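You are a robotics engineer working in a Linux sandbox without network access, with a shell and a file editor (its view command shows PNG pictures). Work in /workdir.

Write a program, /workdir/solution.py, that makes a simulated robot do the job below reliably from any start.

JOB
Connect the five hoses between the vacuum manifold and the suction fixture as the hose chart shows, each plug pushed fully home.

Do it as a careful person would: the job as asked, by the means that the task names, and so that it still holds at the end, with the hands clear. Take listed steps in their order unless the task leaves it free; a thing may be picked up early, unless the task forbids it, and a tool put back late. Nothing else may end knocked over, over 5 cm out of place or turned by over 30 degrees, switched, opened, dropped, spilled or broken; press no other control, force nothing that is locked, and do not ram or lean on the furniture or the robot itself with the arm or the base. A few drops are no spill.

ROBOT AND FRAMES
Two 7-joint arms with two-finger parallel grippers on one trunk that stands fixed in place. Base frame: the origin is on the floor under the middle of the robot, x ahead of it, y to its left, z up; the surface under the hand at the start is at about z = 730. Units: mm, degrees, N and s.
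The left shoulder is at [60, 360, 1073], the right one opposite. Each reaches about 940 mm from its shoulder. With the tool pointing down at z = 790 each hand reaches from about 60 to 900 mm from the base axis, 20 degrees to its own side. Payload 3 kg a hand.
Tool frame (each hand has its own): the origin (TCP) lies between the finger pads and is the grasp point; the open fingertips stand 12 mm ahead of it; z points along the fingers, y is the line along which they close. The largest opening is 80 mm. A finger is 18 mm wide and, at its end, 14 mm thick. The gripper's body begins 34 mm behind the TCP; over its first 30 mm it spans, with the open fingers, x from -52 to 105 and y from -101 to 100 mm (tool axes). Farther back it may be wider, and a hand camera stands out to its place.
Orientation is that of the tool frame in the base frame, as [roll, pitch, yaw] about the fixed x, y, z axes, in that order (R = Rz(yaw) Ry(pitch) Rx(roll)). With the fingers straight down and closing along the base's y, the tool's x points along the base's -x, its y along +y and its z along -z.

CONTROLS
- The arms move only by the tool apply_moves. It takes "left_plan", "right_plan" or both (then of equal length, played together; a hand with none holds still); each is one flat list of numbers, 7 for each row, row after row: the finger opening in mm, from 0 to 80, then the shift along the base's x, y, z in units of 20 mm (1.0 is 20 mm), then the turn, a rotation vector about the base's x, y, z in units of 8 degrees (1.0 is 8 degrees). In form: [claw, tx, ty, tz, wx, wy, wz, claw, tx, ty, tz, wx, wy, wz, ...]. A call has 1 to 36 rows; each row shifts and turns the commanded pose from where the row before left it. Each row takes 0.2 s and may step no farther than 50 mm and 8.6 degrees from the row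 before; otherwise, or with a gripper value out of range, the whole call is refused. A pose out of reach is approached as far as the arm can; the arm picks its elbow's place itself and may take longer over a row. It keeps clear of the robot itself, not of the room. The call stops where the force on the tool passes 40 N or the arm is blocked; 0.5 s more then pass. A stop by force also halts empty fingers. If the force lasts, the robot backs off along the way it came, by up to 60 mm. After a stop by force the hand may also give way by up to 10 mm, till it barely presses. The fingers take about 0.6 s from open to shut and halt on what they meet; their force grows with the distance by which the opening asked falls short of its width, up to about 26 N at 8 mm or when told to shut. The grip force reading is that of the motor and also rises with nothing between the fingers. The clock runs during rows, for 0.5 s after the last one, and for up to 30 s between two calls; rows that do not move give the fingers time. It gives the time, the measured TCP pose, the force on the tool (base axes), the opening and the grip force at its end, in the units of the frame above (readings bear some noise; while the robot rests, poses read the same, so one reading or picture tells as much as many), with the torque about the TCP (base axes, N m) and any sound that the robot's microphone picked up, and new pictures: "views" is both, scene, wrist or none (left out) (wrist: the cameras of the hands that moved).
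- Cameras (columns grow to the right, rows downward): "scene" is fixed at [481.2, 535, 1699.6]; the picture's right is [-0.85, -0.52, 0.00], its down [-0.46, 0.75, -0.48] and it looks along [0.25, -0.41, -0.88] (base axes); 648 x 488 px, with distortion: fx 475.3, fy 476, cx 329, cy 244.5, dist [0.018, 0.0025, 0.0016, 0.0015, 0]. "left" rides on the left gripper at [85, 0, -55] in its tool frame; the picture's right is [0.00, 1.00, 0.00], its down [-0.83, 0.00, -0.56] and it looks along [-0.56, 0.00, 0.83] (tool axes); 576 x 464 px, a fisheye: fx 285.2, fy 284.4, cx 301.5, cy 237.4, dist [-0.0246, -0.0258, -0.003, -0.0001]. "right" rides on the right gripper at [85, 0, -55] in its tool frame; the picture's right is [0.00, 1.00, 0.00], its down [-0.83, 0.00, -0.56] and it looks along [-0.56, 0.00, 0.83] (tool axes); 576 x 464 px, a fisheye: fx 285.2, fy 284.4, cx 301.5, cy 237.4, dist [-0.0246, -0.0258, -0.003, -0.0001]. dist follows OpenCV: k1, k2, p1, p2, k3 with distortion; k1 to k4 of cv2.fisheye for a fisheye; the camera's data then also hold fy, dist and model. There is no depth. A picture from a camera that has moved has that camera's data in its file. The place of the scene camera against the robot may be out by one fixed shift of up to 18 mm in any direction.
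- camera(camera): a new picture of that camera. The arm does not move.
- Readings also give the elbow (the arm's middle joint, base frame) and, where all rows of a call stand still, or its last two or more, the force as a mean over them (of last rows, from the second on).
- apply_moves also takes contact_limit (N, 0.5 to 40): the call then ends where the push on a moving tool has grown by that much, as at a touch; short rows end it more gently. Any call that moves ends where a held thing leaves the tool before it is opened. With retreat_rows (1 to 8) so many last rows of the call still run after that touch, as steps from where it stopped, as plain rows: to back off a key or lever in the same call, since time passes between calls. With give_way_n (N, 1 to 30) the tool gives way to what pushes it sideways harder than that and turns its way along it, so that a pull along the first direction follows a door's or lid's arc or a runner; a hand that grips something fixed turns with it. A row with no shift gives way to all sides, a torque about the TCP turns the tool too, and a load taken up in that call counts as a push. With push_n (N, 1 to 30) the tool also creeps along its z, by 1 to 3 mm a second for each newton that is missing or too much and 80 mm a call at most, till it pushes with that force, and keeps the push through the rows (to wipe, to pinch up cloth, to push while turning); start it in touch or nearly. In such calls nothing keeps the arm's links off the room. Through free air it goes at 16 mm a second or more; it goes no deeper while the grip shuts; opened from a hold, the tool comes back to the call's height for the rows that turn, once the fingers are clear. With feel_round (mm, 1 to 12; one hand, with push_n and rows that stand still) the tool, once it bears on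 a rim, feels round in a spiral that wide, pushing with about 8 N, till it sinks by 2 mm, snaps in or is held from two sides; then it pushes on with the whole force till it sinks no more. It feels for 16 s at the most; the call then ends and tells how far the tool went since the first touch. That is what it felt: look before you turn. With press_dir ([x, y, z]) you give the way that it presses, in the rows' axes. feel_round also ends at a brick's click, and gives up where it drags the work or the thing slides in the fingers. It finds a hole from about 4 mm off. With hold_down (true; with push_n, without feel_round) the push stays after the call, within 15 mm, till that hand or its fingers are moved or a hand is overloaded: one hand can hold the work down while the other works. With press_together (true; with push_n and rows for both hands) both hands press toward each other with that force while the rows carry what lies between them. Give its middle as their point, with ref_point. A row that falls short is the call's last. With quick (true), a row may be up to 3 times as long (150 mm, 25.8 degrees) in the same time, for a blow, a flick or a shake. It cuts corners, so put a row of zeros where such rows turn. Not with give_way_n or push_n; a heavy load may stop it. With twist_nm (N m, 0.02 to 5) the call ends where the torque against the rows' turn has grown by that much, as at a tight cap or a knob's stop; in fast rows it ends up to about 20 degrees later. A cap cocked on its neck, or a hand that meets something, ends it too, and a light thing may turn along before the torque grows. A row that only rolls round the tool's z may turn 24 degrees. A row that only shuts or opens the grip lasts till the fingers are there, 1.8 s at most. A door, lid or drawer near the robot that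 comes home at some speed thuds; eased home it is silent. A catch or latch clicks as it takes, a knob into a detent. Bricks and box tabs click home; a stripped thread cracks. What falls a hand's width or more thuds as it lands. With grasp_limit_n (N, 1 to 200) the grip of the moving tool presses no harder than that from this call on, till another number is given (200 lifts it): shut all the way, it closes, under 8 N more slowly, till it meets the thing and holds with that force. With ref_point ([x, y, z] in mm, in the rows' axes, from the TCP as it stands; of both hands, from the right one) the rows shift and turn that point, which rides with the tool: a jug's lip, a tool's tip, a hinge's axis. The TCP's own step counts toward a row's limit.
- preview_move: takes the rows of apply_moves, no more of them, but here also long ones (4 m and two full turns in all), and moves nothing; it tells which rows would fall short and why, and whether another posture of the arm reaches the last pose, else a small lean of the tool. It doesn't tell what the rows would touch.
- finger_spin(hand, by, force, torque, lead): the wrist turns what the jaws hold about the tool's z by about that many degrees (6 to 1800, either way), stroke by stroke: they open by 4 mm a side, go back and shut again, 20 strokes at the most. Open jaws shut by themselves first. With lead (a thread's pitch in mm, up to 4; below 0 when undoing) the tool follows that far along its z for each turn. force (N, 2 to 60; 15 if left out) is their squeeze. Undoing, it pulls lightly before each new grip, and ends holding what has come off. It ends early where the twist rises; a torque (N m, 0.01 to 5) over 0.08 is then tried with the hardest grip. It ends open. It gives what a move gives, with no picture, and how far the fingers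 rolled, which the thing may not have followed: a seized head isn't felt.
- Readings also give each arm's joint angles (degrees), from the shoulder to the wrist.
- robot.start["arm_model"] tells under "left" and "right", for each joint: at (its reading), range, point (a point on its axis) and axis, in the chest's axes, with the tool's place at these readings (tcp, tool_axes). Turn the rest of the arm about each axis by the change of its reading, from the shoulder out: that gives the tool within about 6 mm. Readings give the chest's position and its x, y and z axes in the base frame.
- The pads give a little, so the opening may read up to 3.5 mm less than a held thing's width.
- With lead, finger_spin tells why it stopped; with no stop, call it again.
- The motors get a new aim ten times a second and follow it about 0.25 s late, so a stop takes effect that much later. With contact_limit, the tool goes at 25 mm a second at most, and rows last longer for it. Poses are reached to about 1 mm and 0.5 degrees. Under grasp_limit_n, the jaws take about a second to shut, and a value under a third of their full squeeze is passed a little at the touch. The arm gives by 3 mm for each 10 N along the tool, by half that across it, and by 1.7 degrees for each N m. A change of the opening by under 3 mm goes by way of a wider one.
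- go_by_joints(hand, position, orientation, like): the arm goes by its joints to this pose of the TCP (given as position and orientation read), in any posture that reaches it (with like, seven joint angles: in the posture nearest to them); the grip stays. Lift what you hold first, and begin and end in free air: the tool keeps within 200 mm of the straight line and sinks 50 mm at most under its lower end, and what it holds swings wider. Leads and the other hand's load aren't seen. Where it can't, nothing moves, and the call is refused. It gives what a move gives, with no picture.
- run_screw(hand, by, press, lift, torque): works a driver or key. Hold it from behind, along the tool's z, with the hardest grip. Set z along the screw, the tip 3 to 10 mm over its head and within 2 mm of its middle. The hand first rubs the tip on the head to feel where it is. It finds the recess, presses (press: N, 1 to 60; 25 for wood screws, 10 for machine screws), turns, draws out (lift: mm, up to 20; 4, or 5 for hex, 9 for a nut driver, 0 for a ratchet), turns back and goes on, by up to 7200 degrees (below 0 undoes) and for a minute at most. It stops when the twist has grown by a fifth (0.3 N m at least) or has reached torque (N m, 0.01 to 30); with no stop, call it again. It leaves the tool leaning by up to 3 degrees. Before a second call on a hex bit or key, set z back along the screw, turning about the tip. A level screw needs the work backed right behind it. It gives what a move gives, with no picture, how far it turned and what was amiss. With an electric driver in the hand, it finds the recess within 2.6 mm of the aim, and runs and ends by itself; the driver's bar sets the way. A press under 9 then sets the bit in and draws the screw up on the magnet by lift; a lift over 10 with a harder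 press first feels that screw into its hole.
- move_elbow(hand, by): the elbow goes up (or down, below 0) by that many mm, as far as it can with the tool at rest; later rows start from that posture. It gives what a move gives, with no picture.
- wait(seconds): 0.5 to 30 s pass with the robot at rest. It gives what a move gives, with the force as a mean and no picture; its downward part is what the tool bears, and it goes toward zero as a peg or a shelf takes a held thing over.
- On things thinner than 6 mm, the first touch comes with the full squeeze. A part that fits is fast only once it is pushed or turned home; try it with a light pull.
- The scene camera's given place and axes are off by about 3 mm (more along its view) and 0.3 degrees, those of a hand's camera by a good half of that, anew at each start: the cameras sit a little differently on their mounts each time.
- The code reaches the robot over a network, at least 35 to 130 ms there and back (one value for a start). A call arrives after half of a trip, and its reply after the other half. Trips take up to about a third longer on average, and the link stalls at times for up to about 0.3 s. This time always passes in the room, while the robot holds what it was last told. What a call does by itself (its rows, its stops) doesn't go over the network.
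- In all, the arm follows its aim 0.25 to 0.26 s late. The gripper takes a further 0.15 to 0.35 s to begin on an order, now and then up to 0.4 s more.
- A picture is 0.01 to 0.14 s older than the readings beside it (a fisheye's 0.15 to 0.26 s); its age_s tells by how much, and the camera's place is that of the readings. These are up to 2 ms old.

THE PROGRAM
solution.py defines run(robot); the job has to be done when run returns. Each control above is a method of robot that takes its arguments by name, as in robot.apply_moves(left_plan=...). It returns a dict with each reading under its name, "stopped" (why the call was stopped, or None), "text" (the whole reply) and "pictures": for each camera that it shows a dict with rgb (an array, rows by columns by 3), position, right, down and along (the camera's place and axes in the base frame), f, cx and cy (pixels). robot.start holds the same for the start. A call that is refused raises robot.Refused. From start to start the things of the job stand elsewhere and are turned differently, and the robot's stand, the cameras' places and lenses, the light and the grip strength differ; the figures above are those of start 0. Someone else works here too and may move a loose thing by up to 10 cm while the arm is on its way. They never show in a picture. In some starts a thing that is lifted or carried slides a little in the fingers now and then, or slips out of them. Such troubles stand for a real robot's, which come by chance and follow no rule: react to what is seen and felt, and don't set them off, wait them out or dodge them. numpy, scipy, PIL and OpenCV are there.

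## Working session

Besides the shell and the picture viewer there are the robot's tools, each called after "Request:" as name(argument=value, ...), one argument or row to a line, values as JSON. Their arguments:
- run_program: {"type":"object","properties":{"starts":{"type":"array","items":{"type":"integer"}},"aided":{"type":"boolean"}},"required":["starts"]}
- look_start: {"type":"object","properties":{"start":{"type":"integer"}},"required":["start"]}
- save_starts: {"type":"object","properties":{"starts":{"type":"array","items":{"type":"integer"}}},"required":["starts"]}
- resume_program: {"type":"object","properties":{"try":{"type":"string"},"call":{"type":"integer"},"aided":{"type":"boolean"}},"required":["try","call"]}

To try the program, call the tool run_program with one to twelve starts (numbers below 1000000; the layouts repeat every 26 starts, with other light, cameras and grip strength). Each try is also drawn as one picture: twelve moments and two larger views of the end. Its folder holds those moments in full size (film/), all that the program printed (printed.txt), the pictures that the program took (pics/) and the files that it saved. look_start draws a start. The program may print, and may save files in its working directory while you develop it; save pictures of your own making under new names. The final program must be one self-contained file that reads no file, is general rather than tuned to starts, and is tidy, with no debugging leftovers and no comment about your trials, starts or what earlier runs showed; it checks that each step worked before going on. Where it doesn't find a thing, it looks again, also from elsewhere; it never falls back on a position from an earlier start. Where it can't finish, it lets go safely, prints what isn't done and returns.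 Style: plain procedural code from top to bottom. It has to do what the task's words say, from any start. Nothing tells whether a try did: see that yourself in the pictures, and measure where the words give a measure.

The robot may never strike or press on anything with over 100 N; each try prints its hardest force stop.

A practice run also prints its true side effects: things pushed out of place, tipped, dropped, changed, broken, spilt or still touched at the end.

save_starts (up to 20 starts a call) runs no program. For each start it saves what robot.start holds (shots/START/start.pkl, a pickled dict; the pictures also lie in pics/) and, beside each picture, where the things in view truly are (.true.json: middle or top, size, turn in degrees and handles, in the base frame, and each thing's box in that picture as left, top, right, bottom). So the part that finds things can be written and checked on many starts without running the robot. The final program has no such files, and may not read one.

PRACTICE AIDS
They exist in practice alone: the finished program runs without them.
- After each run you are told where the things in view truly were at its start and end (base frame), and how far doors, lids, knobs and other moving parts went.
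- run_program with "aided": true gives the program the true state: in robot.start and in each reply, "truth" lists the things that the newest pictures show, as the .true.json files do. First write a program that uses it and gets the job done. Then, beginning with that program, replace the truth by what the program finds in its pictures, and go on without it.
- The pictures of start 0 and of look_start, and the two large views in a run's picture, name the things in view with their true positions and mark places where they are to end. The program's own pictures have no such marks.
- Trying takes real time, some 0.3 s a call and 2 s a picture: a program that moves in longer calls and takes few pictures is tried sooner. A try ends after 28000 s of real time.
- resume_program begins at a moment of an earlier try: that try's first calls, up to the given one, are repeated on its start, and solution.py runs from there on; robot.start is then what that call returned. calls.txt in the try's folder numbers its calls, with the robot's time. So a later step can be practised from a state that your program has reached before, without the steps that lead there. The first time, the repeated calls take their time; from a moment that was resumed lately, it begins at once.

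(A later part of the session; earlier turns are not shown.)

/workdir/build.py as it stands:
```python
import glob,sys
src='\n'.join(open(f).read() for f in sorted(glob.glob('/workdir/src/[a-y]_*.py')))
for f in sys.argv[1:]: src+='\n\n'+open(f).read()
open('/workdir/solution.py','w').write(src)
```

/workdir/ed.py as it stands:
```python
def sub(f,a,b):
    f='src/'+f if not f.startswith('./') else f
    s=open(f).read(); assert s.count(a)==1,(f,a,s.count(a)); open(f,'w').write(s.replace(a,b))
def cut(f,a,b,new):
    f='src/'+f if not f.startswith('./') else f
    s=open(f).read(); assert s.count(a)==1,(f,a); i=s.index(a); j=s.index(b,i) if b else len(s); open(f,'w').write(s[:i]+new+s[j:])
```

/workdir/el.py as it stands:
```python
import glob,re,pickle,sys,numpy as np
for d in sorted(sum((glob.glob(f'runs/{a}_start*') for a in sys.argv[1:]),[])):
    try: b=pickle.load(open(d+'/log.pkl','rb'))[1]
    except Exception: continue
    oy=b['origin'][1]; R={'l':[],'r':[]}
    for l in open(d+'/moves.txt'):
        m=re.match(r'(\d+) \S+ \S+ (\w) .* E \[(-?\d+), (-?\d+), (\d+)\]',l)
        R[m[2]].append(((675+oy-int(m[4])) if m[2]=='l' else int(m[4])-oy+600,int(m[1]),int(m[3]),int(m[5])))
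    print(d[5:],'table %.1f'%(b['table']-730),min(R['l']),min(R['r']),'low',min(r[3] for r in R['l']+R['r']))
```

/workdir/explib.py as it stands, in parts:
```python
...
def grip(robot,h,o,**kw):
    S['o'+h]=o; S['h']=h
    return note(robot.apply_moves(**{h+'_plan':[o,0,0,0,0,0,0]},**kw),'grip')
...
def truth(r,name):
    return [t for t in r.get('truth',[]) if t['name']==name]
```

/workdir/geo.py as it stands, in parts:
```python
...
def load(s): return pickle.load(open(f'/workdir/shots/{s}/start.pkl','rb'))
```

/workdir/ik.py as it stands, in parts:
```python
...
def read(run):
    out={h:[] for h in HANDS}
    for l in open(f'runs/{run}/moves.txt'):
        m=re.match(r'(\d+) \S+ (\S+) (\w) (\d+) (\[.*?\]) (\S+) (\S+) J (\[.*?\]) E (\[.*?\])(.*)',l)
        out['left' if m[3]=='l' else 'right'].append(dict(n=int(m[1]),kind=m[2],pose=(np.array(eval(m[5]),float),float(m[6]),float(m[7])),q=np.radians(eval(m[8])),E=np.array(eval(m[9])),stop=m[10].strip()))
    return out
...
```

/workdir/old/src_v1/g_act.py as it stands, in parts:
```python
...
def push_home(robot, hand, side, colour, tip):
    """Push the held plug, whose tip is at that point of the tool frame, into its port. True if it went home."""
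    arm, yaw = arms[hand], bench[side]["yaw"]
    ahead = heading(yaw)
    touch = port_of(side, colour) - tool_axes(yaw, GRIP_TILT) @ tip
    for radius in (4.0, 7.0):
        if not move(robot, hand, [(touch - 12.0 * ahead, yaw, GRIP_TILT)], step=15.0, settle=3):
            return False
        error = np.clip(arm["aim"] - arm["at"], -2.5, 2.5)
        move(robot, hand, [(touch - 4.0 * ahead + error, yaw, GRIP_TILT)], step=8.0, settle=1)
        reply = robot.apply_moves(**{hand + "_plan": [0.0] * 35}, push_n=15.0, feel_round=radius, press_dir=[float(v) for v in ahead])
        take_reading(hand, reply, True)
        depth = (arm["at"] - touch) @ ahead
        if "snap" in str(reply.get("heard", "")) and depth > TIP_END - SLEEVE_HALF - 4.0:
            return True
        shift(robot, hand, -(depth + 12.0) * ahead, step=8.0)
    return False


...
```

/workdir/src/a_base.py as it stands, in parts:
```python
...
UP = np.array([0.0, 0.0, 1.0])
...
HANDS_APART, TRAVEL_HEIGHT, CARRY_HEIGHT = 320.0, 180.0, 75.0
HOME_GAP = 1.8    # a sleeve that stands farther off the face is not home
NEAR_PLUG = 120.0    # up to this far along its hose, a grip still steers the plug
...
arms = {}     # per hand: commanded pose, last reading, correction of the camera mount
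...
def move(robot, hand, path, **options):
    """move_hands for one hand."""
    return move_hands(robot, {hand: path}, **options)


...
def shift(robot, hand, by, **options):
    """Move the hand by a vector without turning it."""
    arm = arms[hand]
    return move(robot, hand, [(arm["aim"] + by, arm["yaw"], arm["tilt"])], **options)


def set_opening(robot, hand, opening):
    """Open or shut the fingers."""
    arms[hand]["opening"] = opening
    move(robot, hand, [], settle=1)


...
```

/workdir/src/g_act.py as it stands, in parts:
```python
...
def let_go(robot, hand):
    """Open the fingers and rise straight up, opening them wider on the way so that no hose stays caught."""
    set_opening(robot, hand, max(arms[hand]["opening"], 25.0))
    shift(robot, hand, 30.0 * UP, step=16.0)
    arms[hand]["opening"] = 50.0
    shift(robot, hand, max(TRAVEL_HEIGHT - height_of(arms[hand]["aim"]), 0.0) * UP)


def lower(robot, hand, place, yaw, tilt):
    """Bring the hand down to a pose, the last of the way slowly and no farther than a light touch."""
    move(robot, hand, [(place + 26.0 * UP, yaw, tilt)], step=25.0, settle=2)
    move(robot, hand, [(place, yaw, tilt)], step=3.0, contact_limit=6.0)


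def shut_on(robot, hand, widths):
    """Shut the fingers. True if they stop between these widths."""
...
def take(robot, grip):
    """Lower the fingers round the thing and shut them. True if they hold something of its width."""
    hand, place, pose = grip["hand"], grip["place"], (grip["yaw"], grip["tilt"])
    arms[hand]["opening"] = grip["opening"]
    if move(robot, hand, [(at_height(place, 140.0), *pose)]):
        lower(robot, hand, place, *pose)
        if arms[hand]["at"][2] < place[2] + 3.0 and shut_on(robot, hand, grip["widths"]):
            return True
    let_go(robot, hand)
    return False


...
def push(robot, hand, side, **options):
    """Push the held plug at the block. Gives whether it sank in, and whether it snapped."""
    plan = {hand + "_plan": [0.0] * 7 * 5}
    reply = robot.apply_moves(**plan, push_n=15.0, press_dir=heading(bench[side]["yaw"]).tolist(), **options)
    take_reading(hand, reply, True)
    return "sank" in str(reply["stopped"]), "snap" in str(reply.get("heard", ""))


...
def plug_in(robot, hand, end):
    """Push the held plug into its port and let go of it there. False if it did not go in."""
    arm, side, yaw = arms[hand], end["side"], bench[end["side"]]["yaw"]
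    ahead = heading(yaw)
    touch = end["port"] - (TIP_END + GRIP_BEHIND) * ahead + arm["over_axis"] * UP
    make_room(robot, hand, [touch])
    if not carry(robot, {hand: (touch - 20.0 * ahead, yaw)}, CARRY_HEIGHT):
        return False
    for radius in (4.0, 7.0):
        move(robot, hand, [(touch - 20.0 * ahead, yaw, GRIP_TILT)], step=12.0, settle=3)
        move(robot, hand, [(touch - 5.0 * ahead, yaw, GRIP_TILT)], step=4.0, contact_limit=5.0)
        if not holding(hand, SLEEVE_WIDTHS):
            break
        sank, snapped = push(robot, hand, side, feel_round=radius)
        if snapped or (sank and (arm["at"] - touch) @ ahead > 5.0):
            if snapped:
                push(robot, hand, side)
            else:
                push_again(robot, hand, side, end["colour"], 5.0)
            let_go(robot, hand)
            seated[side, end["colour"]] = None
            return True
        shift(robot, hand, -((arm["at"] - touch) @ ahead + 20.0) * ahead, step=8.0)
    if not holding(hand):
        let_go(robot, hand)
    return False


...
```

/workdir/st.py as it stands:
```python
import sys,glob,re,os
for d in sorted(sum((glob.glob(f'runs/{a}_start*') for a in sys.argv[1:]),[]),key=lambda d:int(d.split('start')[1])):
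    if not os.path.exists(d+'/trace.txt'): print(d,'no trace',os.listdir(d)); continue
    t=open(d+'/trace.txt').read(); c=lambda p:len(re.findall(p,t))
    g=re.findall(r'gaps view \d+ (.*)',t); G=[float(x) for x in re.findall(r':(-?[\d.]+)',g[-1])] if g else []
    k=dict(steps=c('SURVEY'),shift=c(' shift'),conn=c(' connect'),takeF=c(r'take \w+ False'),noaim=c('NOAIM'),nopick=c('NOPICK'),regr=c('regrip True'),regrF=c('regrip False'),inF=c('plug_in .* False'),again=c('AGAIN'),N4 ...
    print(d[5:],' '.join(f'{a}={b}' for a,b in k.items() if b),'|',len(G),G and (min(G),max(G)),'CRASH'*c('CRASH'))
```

```bash
cd /workdir && grep "gaps view" runs/028_start65/trace.txt | cut -c1-150; grep -B8 -A3 "plug_in left blue True" runs/028_start65/trace.txt | cut -c1-170; python3 - <<'E'
import pickle,glob,re,numpy as np,collections
# gap readings against truth (rounded to 1 mm)
C=collections.defaultdict(list)
for d in sorted(glob.glob('/workdir/runs/02[2678]_start*')):
    T,_=pickle.load(open(d+'/truth.pkl','rb')); b=pickle.load(open(d+'/log.pkl','rb'))[1]
    home=round((b['origin'][0]-10)/50)*50-4
    for m in re.finditer(r'gaps view (\d+) (.*)',open(d+'/trace.txt').read()):
        for s,c,g in re.findall(r'\b([lr])([rygbw]):(\S+)',m[2]):
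            for t in T[int(m[1])+(s=='r')] or []:
                if 'plug' in t['name'] and t['name'][0]==c and (t['centre'][1]>b['origin'][1])==(s=='l') and abs(t['centre'][2]-770)<4: C[home-t['centre'][0]].append(float(g))
for k in sorted(C): print(k,len(C[k]),np.percentile(C[k],[0,1,50,99,100]))
E
```

```text
  gaps view 21 
  gaps view 29 lw:-0.25 rw:-1.5
  gaps view 37 lb:0.75 lw:-0.25 rb:-0.5 rw:-1.25
  gaps view 45 lb:0.5 lw:-0.25 rb:-0.75 rw:-1.25
  gaps view 53 lb:0.75 lw:-0.25 rb:-0.75 rw:-1.25
  gaps view 61 lb:0.5 lw:-0.5 rb:-0.75 rw:-1.25
  gaps view 69 lb:0.5 lw:-0.5 rb:-0.5 rw:-1.25
  gaps view 77 lb:0.5 lw:-0.5 rb:-0.75 rw:-1.25
  gaps view 85 lr:-1.0 lb:0.5 lw:-0.5 rr:-0.75 rb:-0.75 rw:-1.5
  gaps view 91 lr:-1.0 lb:0.5 lw:-0.25 rr:-0.75 rb:-0.75 rw:-1.25
  gaps view 99 lr:-1.0 ly:0.0 lb:0.5 lw:-0.25 rr:-1.0 ry:0.0 rb:-0.75 rw:-1.25
  gaps view 107 lr:-0.75 ly:0.0 lg:-0.5 lb:0.75 lw:0.0 rr:-0.75 ry:0.0 rg:-1.0 rb:-0.75 rw:-1.25
 connect blue [('left', 'left', 84), ('right', 'right', -98)]
   located view 33 ([195.4, 290.8, 9.3], 'moved', [0.6, -0.2], 0)
   FAULT slide 6.4
   take left True tilt 18.0 h 15.8 ('shut', 15.1, 'at', [195.3, 292.8, 15.3])
   located view 35 ([245.3, -237.1, 9.0], 'moved', [1.6, -0.1], 2)
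   take right True tilt 18.0 h 15.8 ('shut', 14.9, 'at', [244.1, -233.1, 16.4])
     . left [12.0, 109.0, 46.9] it sank and bears again, or is held from two sides [5.2, -0.1, 0.1] snap F [1, -1, -1] o 15.1
     . left [12.2, 109.3, 84.0] the force on the tool passed its limit at 40 N (the readings F [0, 0, 0] o 50.1
   plug_in left blue True
     . right [17.6, -155.5, 48.7] it sank and bears again, or is held from two sides [7.3, -0.1, 0.3] snap F [0, 1, -1] o 15.2
   plug_in right blue True
  gaps view 37 lb:0.75 lw:-0.25 rb:-0.5 rw:-1.25
0.0 1455 [-1.75 -1.5  -0.5   0.5   0.75]
1.0 10 [0.5  0.5  0.5  0.75 0.75]
5.0 1 [4.75 4.75 4.75 4.75 4.75]
```

```bash
cd /workdir && python3 - <<'E'
from ed import *
sub('g_act.py','''    """Open the fingers and rise straight up, opening them wider on the way so that no hose stays caught."""
    set_opening(robot, hand, max(arms[hand]["opening"], 25.0))
    shift(robot, hand, 30.0 * UP, step=16.0)
''','''    """Open the fingers, draw them out and rise, opening them wider on the way so that no hose stays caught."""
    set_opening(robot, hand, max(arms[hand]["opening"], 25.0))
    shift(robot, hand, -32.0 * arms[hand]["axes"][:, 2], step=17.0)
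''')
sub('g_act.py','''        if snapped or (sank and (arm["at"] - touch) @ ahead > 5.0):
            if snapped:
                push(robot, hand, side)
            else:
''','''        depth = (arm["at"] - touch) @ ahead
        if snapped or (sank and depth > 5.0):
            if snapped and depth < 20.0:    # any deeper, the plug has slid back and the fingers bear on the face
                push(robot, hand, side)
            else:
''')
sub('g_act.py','''-((arm["at"] - touch) @ ahead + 20.0) * ahead''','''-(depth + 20.0) * ahead''')
sub('a_base.py','HOME_GAP = 1.8','HOME_GAP = 1.3')
E
python3 build.py dbg.py && python3 -c "import solution" && awk 'length>120' src/*.py
```

```text
(no output)
```

Request:
run_program(
  starts=[66,67,68,69,70,71,72,73,74],
  aided=true,
)

```text
start 66: the program ran to its end; ended at 712 s after 389 calls; force stops 0; side effects: none; picture: runs/029_start66/film.png
truly, at the start (base frame, mm): red hose middle [534.0, 155.0, 736.0]; red hose plug middle [501.0, 421.0, 738.0], turned -172.0 degrees; red hose plug middle [616.0, -96.0, 738.0], turned 29.0 degrees; yellow hose middle [625.0, 197.0, 734.0]; yellow hose plug middle [587.0, 462.0, 738.0], turned 151.0 degrees; yellow hose plug middle [688.0, -64.0, 738.0], turned 17.0 degrees; green hose middle [561.0, 88.0, 734.0]; green hose plug middle [574.0, 357.0, 738.0], turned -1.0 degrees; green hose plug middle [544.0, -180.0, 738.0], turned -180.0 degrees; blue hose middle [741.0, 133.0, 734.0]; blue hose plug middle [725.0, 401.0, 738.0], turned 17.0 degrees; blue hose plug middle [757.0, -136.0, 738.0], turned 15.0 degrees; white hose middle [672.0, 133.0, 736.0]; white hose plug middle [682.0, 402.0, 739.0], turned -156.0 degrees; white hose plug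 middle [658.0, -136.0, 738.0], turned -5.0 degrees
truly, at the end (base frame, mm): red hose middle [686.0, 131.0, 756.0]; red hose plug middle [796.0, 310.0, 770.0], turned -89.0 degrees; red hose plug middle [796.0, -45.0, 770.0], turned 94.0 degrees; yellow hose middle [686.0, 102.0, 748.0]; yellow hose plug middle [796.0, 265.0, 770.0], turned -20.0 degrees; yellow hose plug middle [796.0, 0.0, 770.0], turned -99.0 degrees; green hose middle [686.0, 41.0, 761.0]; green hose plug middle [796.0, 220.0, 770.0], turned 92.0 degrees; green hose plug middle [796.0, -135.0, 770.0], turned -79.0 degrees; blue hose middle [677.0, 22.0, 751.0]; blue hose plug middle [796.0, 175.0, 770.0], turned 94.0 degrees; blue hose plug middle [796.0, -90.0, 770.0], turned -79.0 degrees; white hose middle [679.0, -16.0, 756.0]; white hose plug middle [796.0, 130.0, 770.0], turned 91.0 degrees; white hose plug middle [796.0, -180.0, 770.0], turned 90.0 degrees

start 67: the program ran to its end; ended at 715 s after 425 calls; force stops 0; side effects: none; picture: runs/029_start67/film.png
truly, at the start (base frame, mm): red hose middle [684.0, 126.0, 734.0]; red hose plug middle [655.0, 393.0, 738.0], turned 27.0 degrees; red hose plug middle [714.0, -142.0, 738.0], turned 19.0 degrees; yellow hose middle [785.0, 125.0, 734.0]; yellow hose plug middle [761.0, 392.0, 738.0], turned -178.0 degrees; yellow hose plug middle [773.0, -141.0, 738.0], turned -9.0 degrees; green hose middle [558.0, -13.0, 734.0]; green hose plug middle [515.0, 252.0, 738.0], turned 14.0 degrees; green hose plug middle [600.0, -279.0, 738.0], turned 179.0 degrees; blue hose middle [762.0, -29.0, 735.0]; blue hose plug middle [788.0, 239.0, 739.0], turned -30.0 degrees; blue hose plug middle [748.0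, -297.0, 738.0], turned -179.0 degrees; white hose middle [681.0, 35.0, 734.0]; white hose plug middle [650.0, 302.0, 738.0], turned 13.0 degrees; white hose plug middle [711.0, -232.0, 738.0], turned 164.0 degrees
truly, at the end (base frame, mm): red hose middle [684.0, 82.0, 758.0]; red hose plug middle [796.0, 260.0, 770.0], turned -89.0 degrees; red hose plug middle [796.0, -95.0, 770.0], turned -90.0 degrees; yellow hose middle [668.0, 82.0, 749.0]; yellow hose plug middle [796.0, 215.0, 770.0], turned -86.0 degrees; yellow hose plug middle [796.0, -50.0, 770.0], turned 88.0 degrees; green hose middle [686.0, -7.0, 760.0]; green hose plug middle [796.0, 170.0, 770.0], turned -93.0 degrees; green hose plug middle [796.0, -185.0, 770.0], turned -71.0 degrees; blue hose middle [668.0, -7.0, 749.0]; blue hose plug middle [796.0, 125.0, 770.0], turned -89.0 degrees; blue hose plug middle [796.0, -140.0, 770.0], turned -85.0 degrees; white hose middle [675.0, -74.0, 752.0]; white hose plug middle [796.0, 80.0, 770.0], turned 91.0 degrees; white hose plug middle [796.0, -230.0, 770.0], turned 66.0 degrees

start 68: the program ran to its end; ended at 636 s after 363 calls; force stops 0; side effects: none; picture: runs/029_start68/film.png
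truly, at the start (base frame, mm): red hose middle [589.0, 77.0, 735.0]; red hose plug middle [536.0, 339.0, 738.0], turned -166.0 degrees; red hose plug middle [591.0, -189.0, 738.0], turned -24.0 degrees; yellow hose middle [764.0, 84.0, 736.0]; yellow hose plug middle [788.0, 350.0, 738.0], turned -179.0 degrees; yellow hose plug middle [683.0, -169.0, 738.0], turned -44.0 degrees; green hose middle [603.0, -97.0, 734.0]; green hose plug middle [513.0, 156.0, 738.0], turned 138.0 degrees; green hose plug middle [673.0, -356.0, 738.0], turned 10.0 degrees; blue hose middle [711.0, 85.0, 734.0]; blue hose plug middle [749.0, 351.0, 738.0], turned -1.0 degrees; blue hose plug middle [661.0, -179.0, 738.0], turned 162.0 degrees; white hose middle [720.0, -48.0, 735.0]; white hose plug middle [654.0, 212.0, 738.0], turned -172.0 degrees; white hose plug middle [785.0, -307.0, 738.0], turned 8.0 degrees
truly, at the end (base frame, mm): red hose middle [688.0, 81.0, 754.0]; red hose plug middle [796.0, 259.0, 770.0], turned 91.0 degrees; red hose plug middle [796.0, -95.0, 770.0], turned 89.0 degrees; yellow hose middle [667.0, 83.0, 752.0]; yellow hose plug middle [796.0, 215.0, 770.0], turned -89.0 degrees; yellow hose plug middle [796.0, -50.0, 770.0], turned -91.0 degrees; green hose middle [685.0, -9.0, 760.0]; green hose plug middle [796.0, 170.0, 770.0], turned 57.0 degrees; green hose plug middle [796.0, -185.0, 770.0], turned 89.0 degrees; blue hose middle [669.0, -7.0, 747.0]; blue hose plug middle [796.0, 125.0, 770.0], turned 81.0 degrees; blue hose plug middle [796.0, -140.0, 770.0], turned 89.0 degrees; white hose middle [674.0, -74.0, 754.0]; white hose plug middle [796.0, 80.0, 770.0], turned -90.0 degrees; white hose plug middle [796.0, -230.0, 770.0],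 turned -90.0 degrees

start 69: the program ran to its end; ended at 644 s after 368 calls; force stops 0; side effects: none; picture: runs/029_start69/film.png
truly, at the start (base frame, mm): red hose middle [531.0, 133.0, 734.0]; red hose plug middle [582.0, 397.0, 738.0], turned 164.0 degrees; red hose plug middle [479.0, -130.0, 738.0], turned 137.0 degrees; yellow hose middle [784.0, 106.0, 734.0]; yellow hose plug middle [804.0, 374.0, 738.0], turned 6.0 degrees; yellow hose plug middle [764.0, -163.0, 738.0], turned 63.0 degrees; green hose middle [546.0, -6.0, 736.0]; green hose plug middle [479.0, 253.0, 738.0], turned -152.0 degrees; green hose plug middle [584.0, -272.0, 738.0], turned 8.0 degrees; blue hose middle [614.0, 95.0, 734.0]; blue hose plug middle [647.0, 362.0, 738.0], turned -1.0 degrees; blue hose plug middle [595.0, -173.0, 738.0], turned 164.0 degrees; white hose middle [707.0, 65.0, 734.0]; white hose plug middle [760.0, 328.0, 738.0], turned -7.0 degrees; white hose plug middle [653.0, -199.0, 738.0], turned 158.0 degrees
truly, at the end (base frame, mm): red hose middle [685.0, 81.0, 761.0]; red hose plug middle [796.0, 260.0, 770.0], turned 89.0 degrees; red hose plug middle [796.0, -95.0, 770.0], turned 95.0 degrees; yellow hose middle [668.0, 84.0, 748.0]; yellow hose plug middle [796.0, 215.0, 770.0], turned -89.0 degrees; yellow hose plug middle [796.0, -50.0, 770.0], turned -91.0 degrees; green hose middle [687.0, -8.0, 757.0]; green hose plug middle [796.0, 170.0, 770.0], turned 90.0 degrees; green hose plug middle [796.0, -185.0, 770.0], turned 89.0 degrees; blue hose middle [668.0, -6.0, 750.0]; blue hose plug middle [796.0, 125.0, 770.0], turned -90.0 degrees; blue hose plug middle [796.0, -140.0, 770.0], turned -90.0 degrees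; white hose middle [676.0, -74.0, 749.0]; white hose plug middle [796.0, 80.0, 770.0], turned -86.0 degrees; white hose plug middle [796.0, -230.0, 770.0], turned 84.0 degrees

start 70: the program ran to its end; ended at 703 s after 403 calls; force stops 0; side effects: none; picture: runs/029_start70/film.png
truly, at the start (base frame, mm): red hose middle [499.0, 39.0, 734.0]; red hose plug middle [503.0, 308.0, 738.0], turned 95.0 degrees; red hose plug middle [495.0, -230.0, 738.0], turned 14.0 degrees; yellow hose middle [576.0, 70.0, 734.0]; yellow hose plug middle [631.0, 332.0, 738.0], turned -6.0 degrees; yellow hose plug middle [475.0, -176.0, 738.0], turned -170.0 degrees; green hose middle [442.0, -51.0, 734.0]; green hose plug middle [437.0, 218.0, 738.0], turned 8.0 degrees; green hose plug middle [447.0, -320.0, 738.0], turned 159.0 degrees; blue hose middle [680.0, 132.0, 734.0]; blue hose plug middle [699.0, 401.0, 738.0], turned 10.0 degrees; blue hose plug middle [662.0, -136.0, 738.0], turned 7.0 degrees; white hose middle [595.0, -46.0, 735.0]; white hose plug middle [524.0, 205.0, 738.0], turned 21.0 degrees; white hose plug middle [571.0, -307.0, 738.0], turned 163.0 degrees
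truly, at the end (base frame, mm): red hose middle [586.0, 81.0, 759.0]; red hose plug middle [696.0, 260.0, 770.0], turned 133.0 degrees; red hose plug middle [696.0, -95.0, 770.0], turned -58.0 degrees; yellow hose middle [568.0, 82.0, 751.0]; yellow hose plug middle [696.0, 215.0, 770.0], turned -89.0 degrees; yellow hose plug middle [696.0, -50.0, 770.0], turned -84.0 degrees; green hose middle [587.0, -8.0, 755.0]; green hose plug middle [696.0, 170.0, 770.0], turned -140.0 degrees; green hose plug middle [696.0, -185.0, 770.0], turned 89.0 degrees; blue hose middle [569.0, -10.0, 749.0]; blue hose plug middle [696.0, 125.0, 770.0], turned -92.0 degrees; blue hose plug middle [696.0, -140.0, 770.0], turned -89.0 degrees; white hose middle [576.0, -75.0, 753.0]; white hose plug middle [696.0, 80.0, 770.0], turned -90.0 degrees; white hose plug middle [696.0, -230.0, 770.0], turned -87.0 degrees

start 71: the program ran to its end; ended at 759 s after 425 calls; force stops 1, the hardest at 40 N; side effects: none; picture: runs/029_start71/film.png
truly, at the start (base frame, mm): red hose middle [653.0, 163.0, 735.0]; red hose plug middle [688.0, 430.0, 738.0], turned -10.0 degrees; red hose plug middle [618.0, -102.0, 738.0], turned 169.0 degrees; yellow hose middle [666.0, 180.0, 737.0]; yellow hose plug middle [723.0, 444.0, 738.0], turned -13.0 degrees; yellow hose plug middle [603.0, -81.0, 738.0], turned 167.0 degrees; green hose middle [537.0, -16.0, 734.0]; green hose plug middle [512.0, 252.0, 738.0], turned 10.0 degrees; green hose plug middle [562.0, -283.0, 738.0], turned 175.0 degrees; blue hose middle [628.0, 140.0, 734.0]; blue hose plug middle [577.0, 403.0, 738.0], turned 12.0 degrees; blue hose plug middle [655.0, -126.0, 738.0], turned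 146.0 degrees; white hose middle [712.0, -67.0, 734.0]; white hose plug middle [723.0, 201.0, 738.0], turned 4.0 degrees; white hose plug middle [700.0, -336.0, 738.0], turned 144.0 degrees
truly, at the end (base frame, mm): red hose middle [636.0, 132.0, 758.0]; red hose plug middle [746.0, 310.0, 770.0], turned 87.0 degrees; red hose plug middle [746.0, -45.0, 770.0], turned 83.0 degrees; yellow hose middle [619.0, 134.0, 747.0]; yellow hose plug middle [746.0, 265.0, 770.0], turned 88.0 degrees; yellow hose plug middle [746.0, 0.0, 770.0], turned 92.0 degrees; green hose middle [637.0, 42.0, 755.0]; green hose plug middle [746.0, 220.0, 770.0], turned 67.0 degrees; green hose plug middle [746.0, -135.0, 770.0], turned -84.0 degrees; blue hose middle [617.0, 45.0, 756.0]; blue hose plug middle [746.0, 175.0, 770.0], turned -93.0 degrees; blue hose plug middle [746.0, -90.0, 770.0], turned -90.0 degrees; white hose middle [626.0, -24.0, 749.0]; white hose plug middle [746.0, 130.0, 770.0], turned -91.0 degrees; white hose plug middle [746.0, -180.0, 770.0], turned -88.0 degrees

start 72: the program ran to its end; ended at 700 s after 394 calls; force stops 0; side effects: none; picture: runs/029_start72/film.png
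truly, at the start (base frame, mm): red hose middle [445.0, 97.0, 734.0]; red hose plug middle [488.0, 362.0, 738.0], turned 167.0 degrees; red hose plug middle [400.0, -168.0, 738.0], turned -3.0 degrees; yellow hose middle [684.0, 121.0, 734.0]; yellow hose plug middle [698.0, 389.0, 738.0], turned 7.0 degrees; yellow hose plug middle [669.0, -148.0, 738.0], turned 62.0 degrees; green hose middle [420.0, 124.0, 736.0]; green hose plug middle [391.0, 390.0, 738.0], turned 4.0 degrees; green hose plug middle [478.0, -138.0, 738.0], turned -160.0 degrees; blue hose middle [643.0, 27.0, 734.0]; blue hose plug middle [645.0, 296.0, 738.0], turned 13.0 degrees; blue hose plug middle [641.0, -242.0, 738.0], turned 11.0 degrees; white hose middle [504.0, 50.0, 735.0]; white hose plug middle [413.0, 301.0, 738.0], turned 21.0 degrees; white hose plug middle [558.0, -213.0, 738.0], turned -171.0 degrees
truly, at the end (base frame, mm): red hose middle [585.0, 81.0, 761.0]; red hose plug middle [696.0, 260.0, 770.0], turned -89.0 degrees; red hose plug middle [696.0, -95.0, 770.0], turned 74.0 degrees; yellow hose middle [570.0, 78.0, 751.0]; yellow hose plug middle [696.0, 215.0, 770.0], turned 90.0 degrees; yellow hose plug middle [696.0, -50.0, 770.0], turned 90.0 degrees; green hose middle [586.0, -9.0, 758.0]; green hose plug middle [696.0, 170.0, 770.0], turned -90.0 degrees; green hose plug middle [696.0, -185.0, 770.0], turned -87.0 degrees; blue hose middle [569.0, -8.0, 750.0]; blue hose plug middle [696.0, 125.0, 770.0], turned 90.0 degrees; blue hose plug middle [696.0, -140.0, 770.0], turned 90.0 degrees; white hose middle [575.0, -74.0, 753.0]; white hose plug middle [696.0, 80.0, 770.0], turned -91.0 degrees; white hose plug middle [696.0, -230.0, 770.0], turned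 -90.0 degrees

start 73: the program ran to its end; ended at 727 s after 417 calls; force stops 0; side effects: none; picture: runs/029_start73/film.png
truly, at the start (base frame, mm): red hose middle [606.0, 22.0, 734.0]; red hose plug middle [606.0, 291.0, 738.0], turned 20.0 degrees; red hose plug middle [606.0, -247.0, 738.0], turned 8.0 degrees; yellow hose middle [774.0, 111.0, 734.0]; yellow hose plug middle [768.0, 380.0, 738.0], turned 11.0 degrees; yellow hose plug middle [780.0, -158.0, 738.0], turned 66.0 degrees; green hose middle [484.0, 47.0, 734.0]; green hose plug middle [489.0, 315.0, 738.0], turned 3.0 degrees; green hose plug middle [478.0, -222.0, 738.0], turned 168.0 degrees; blue hose middle [742.0, -1.0, 734.0]; blue hose plug middle [747.0, 268.0, 738.0], turned 13.0 degrees; blue hose plug middle [736.0, -270.0, 738.0], turned 10.0 degrees; white hose middle [663.0, -14.0, 734.0]; white hose plug middle [666.0, 255.0, 738.0], turned 4.0 degrees; white hose plug middle [660.0, -283.0, 738.0], turned 169.0 degrees
truly, at the end (base frame, mm): red hose middle [686.0, 83.0, 757.0]; red hose plug middle [796.0, 260.0, 770.0], turned -89.0 degrees; red hose plug middle [796.0, -95.0, 770.0], turned 105.0 degrees; yellow hose middle [668.0, 83.0, 747.0]; yellow hose plug middle [796.0, 215.0, 770.0], turned -90.0 degrees; yellow hose plug middle [796.0, -50.0, 770.0], turned -91.0 degrees; green hose middle [686.0, -7.0, 760.0]; green hose plug middle [796.0, 170.0, 770.0], turned -89.0 degrees; green hose plug middle [796.0, -185.0, 770.0], turned -98.0 degrees; blue hose middle [668.0, -6.0, 752.0]; blue hose plug middle [796.0, 125.0, 770.0], turned 86.0 degrees; blue hose plug middle [796.0, -140.0, 770.0], turned -73.0 degrees; white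 hose middle [677.0, -75.0, 749.0]; white hose plug middle [796.0, 80.0, 770.0], turned 89.0 degrees; white hose plug middle [796.0, -230.0, 770.0], turned 91.0 degrees

start 74: the program ran to its end; ended at 696 s after 385 calls; force stops 0; side effects: none; picture: runs/029_start74/film.png
truly, at the start (base frame, mm): red hose middle [562.0, 73.0, 734.0]; red hose plug middle [558.0, 342.0, 738.0], turned 23.0 degrees; red hose plug middle [566.0, -196.0, 738.0], turned 12.0 degrees; yellow hose middle [620.0, 69.0, 734.0]; yellow hose plug middle [618.0, 338.0, 738.0], turned 147.0 degrees; yellow hose plug middle [639.0, -199.0, 738.0], turned 18.0 degrees; green hose middle [503.0, -24.0, 734.0]; green hose plug middle [515.0, 245.0, 738.0], turned 2.0 degrees; green hose plug middle [490.0, -293.0, 738.0], turned 167.0 degrees; blue hose middle [721.0, 87.0, 734.0]; blue hose plug middle [733.0, 356.0, 738.0], turned 12.0 degrees; blue hose plug middle [708.0, -181.0, 738.0], turned 9.0 degrees; white hose middle [675.0, -32.0, 734.0]; white hose plug middle [695.0, 236.0, 738.0], turned 10.0 degrees; white hose plug middle [672.0, -301.0, 738.0], turned 47.0 degrees
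truly, at the end (base frame, mm): red hose middle [637.0, 82.0, 755.0]; red hose plug middle [746.0, 260.0, 770.0], turned -1.0 degrees; red hose plug middle [746.0, -95.0, 770.0], turned 105.0 degrees; yellow hose middle [619.0, 83.0, 748.0]; yellow hose plug middle [746.0, 215.0, 770.0], turned 81.0 degrees; yellow hose plug middle [746.0, -50.0, 770.0], turned 102.0 degrees; green hose middle [636.0, -9.0, 761.0]; green hose plug middle [746.0, 170.0, 770.0], turned 60.0 degrees; green hose plug middle [746.0, -185.0, 770.0], turned 90.0 degrees; blue hose middle [620.0, -8.0, 749.0]; blue hose plug middle [746.0, 125.0, 770.0], turned 90.0 degrees; blue hose plug middle [746.0, -140.0, 770.0], turned 90.0 degrees; white hose middle [625.0, -75.0, 754.0]; white hose plug middle [746.0, 80.0, 770.0], turned -90.0 degrees; white hose plug middle [746.0, -230.0, 770.0], turned -91.0 degrees
```

```bash
cd /workdir; cp -r src old/src_v5b; python3 st.py 029; python3 el.py 029 | sed 's/np.float64//g; s/\(\.[0-9]\)[0-9]*/\1/g' | cut -c1-130; grep -h "NOSWING\|blocked" runs/029*/trace.txt | cut -c1-200; grep -B4 -A3 "passed its" runs/029*/trace.txt | cut -d- -f2- | cut -c1-190; grep -B2 -A1 "passed its" runs/029*/moves.txt | cut -c1-190
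```

```text
029_start66 steps=8 shift=1 conn=5 regr=1 again=1 | 10 (-1.0, -0.25) 
029_start67 steps=9 shift=1 conn=5 regr=2 again=1 | 10 (-2.0, 0.0) 
029_start68 steps=7 shift=1 conn=5 regr=3 again=1 | 10 (-1.0, 0.0) 
029_start69 steps=8 shift=2 conn=5 again=1 | 10 (-2.0, 0.5) 
029_start70 steps=8 shift=1 conn=5 regr=2 again=2 | 10 (-1.25, 0.0) 
029_start71 steps=9 shift=1 conn=5 regr=2 again=1 N40=1 | 10 (-1.5, -0.25) 
029_start72 steps=10 shift=5 conn=5 noaim=2 regr=3 | 10 (-2.0, 0.0) 
029_start73 steps=10 shift=3 conn=5 noaim=1 regr=1 | 10 (-1.0, 0.0) 
029_start74 steps=8 shift=2 conn=5 regr=2 again=1 | 10 (-1.25, 0.0) 
029_start66 table 0.3 ((321.7), 94, 260, 1327) ((182.2), 358, 233, 1351) low 1124
029_start67 table 0.4 ((286.2), 184, 326, 1255) ((226.7), 392, 216, 1360) low 1103
029_start68 table 0.4 ((314.2), 113, 344, 1230) ((205.7), 326, 266, 1326) low 1147
029_start69 table 0.1 ((270.4), 56, 302, 1285) ((227.5), 239, 209, 1362) low 1119
029_start70 table -0.2 ((289.3), 60, 329, 1256) ((199.6), 137, 162, 1383) low 1191
029_start71 table 0.0 ((303.3), 46, 277, 1305) ((174.6), 289, 144, 1389) low 1162
029_start72 table -0.1 ((267.3), 95, 269, 1316) ((221.6), 4, 105, 1396) low 1205
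029_start73 table 0.2 ((251.5), 113, 286, 1296) ((217.4), 384, 188, 1374) low 1084
029_start74 table -0.3 ((275.9), 100, 297, 1294) ((199.0), 354, 190, 1373) low 1144
SURVEY 9 view 65 n 2 call,t (371, None)
  ends lb(316,314) rb(315,-217) 
 connect blue [('left', 'left', 92), ('right', 'right', -92)]
   located view 67 ([316.3, 313.9, 8.2], 'moved', [0.2, -0.5], 0)
runs/029_start71/trace.txt:     . left [314.4, 309.2, 14.6] the force on the tool passed its limit at 40 N (the readings F [0, 0, 2] o 21.8
   take left True tilt 18.0 h 15.8 ('shut', 14.6, 'at', [314.4, 309.3, 14.6])
   located view 69 ([314.4, -217.2, 9.0], 'moved', [0.4, -0.6], 2)
   take right True tilt 18.0 h 15.8 ('shut', 14.9, 'at', [313.6, -212.1, 16.3])
runs/029_start71/moves.txt-382 664.1 apply l 3 [437, 378, 873] 91 18 J [-75, -27, 87, 159, 18, 28, 86] E [106, 208, 1359] 
runs/029_start71/moves.txt-383 665.9 apply l 6 [436, 374, 775] 91 18 J [-116, -30, 131, 156, 25, 11, 85] E [202, 202, 1321] 
runs/029_start71/moves.txt:384 668.7 apply l 10 [442, 375, 745] 91 18 J [-126, -34, 142, 153, 28, 7, 83] E [239, 206, 1300] stopped in row 10 (left hand): the force on the tool passed its li
runs/029_start71/moves.txt-385 669.7 apply l 1 [442, 375, 745] 91 18 J [-126, -34, 142, 153, 28, 7, 83] E [239, 206, 1300] 
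```

```bash
cd /workdir && cat > t20.py <<'E'
import glob,re,sys,numpy as np
R={'left':[],'right':[]}
for d in sorted(sum((glob.glob(f'runs/{a}_start*') for a in sys.argv[1:]),[])):
    for m in re.finditer(r"take (\w+) True tilt (\S+) h (\S+) \('shut', \S+, 'at', \[\S+, \S+, (\S+)\]",open(d+'/trace.txt').read()): R[m[1]].append(float(m[4])-float(m[3]))
for h in R: print(h,len(R[h]),np.percentile(R[h],[0,2,10,50,90,98,100]).round(2))
E
python3 t20.py 027 028 029
```

```text
left 242 [-2.6  -1.44 -1.    0.    1.1   1.82  2.6 ]
right 236 [-2.9  -1.46 -1.    0.    1.    1.9   2.7 ]
```

```bash
cd /workdir && python3 - <<'E'
from ed import *
sub('g_act.py','''    move(robot, hand, [(place, yaw, tilt)], step=3.0, contact_limit=6.0)


def shut_on''','''    if move(robot, hand, [(place + 4.0 * UP, yaw, tilt)], step=3.0, settle=2, contact_limit=6.0):
        move(robot, hand, [(place, yaw, tilt)], step=1.5, contact_limit=6.0)


def shut_on''')
sub('g_act.py','''if arms[hand]["at"][2] < place[2] + 3.0 and shut_on(robot, hand, grip["widths"])''','''if arms[hand]["at"][2] < place[2] + 3.0 and shut_on(robot, hand, grip["widths"])''')
E
python3 build.py dbg.py && python3 -c "import solution" && awk 'length>120' src/*.py
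```

```text
(no output)
```

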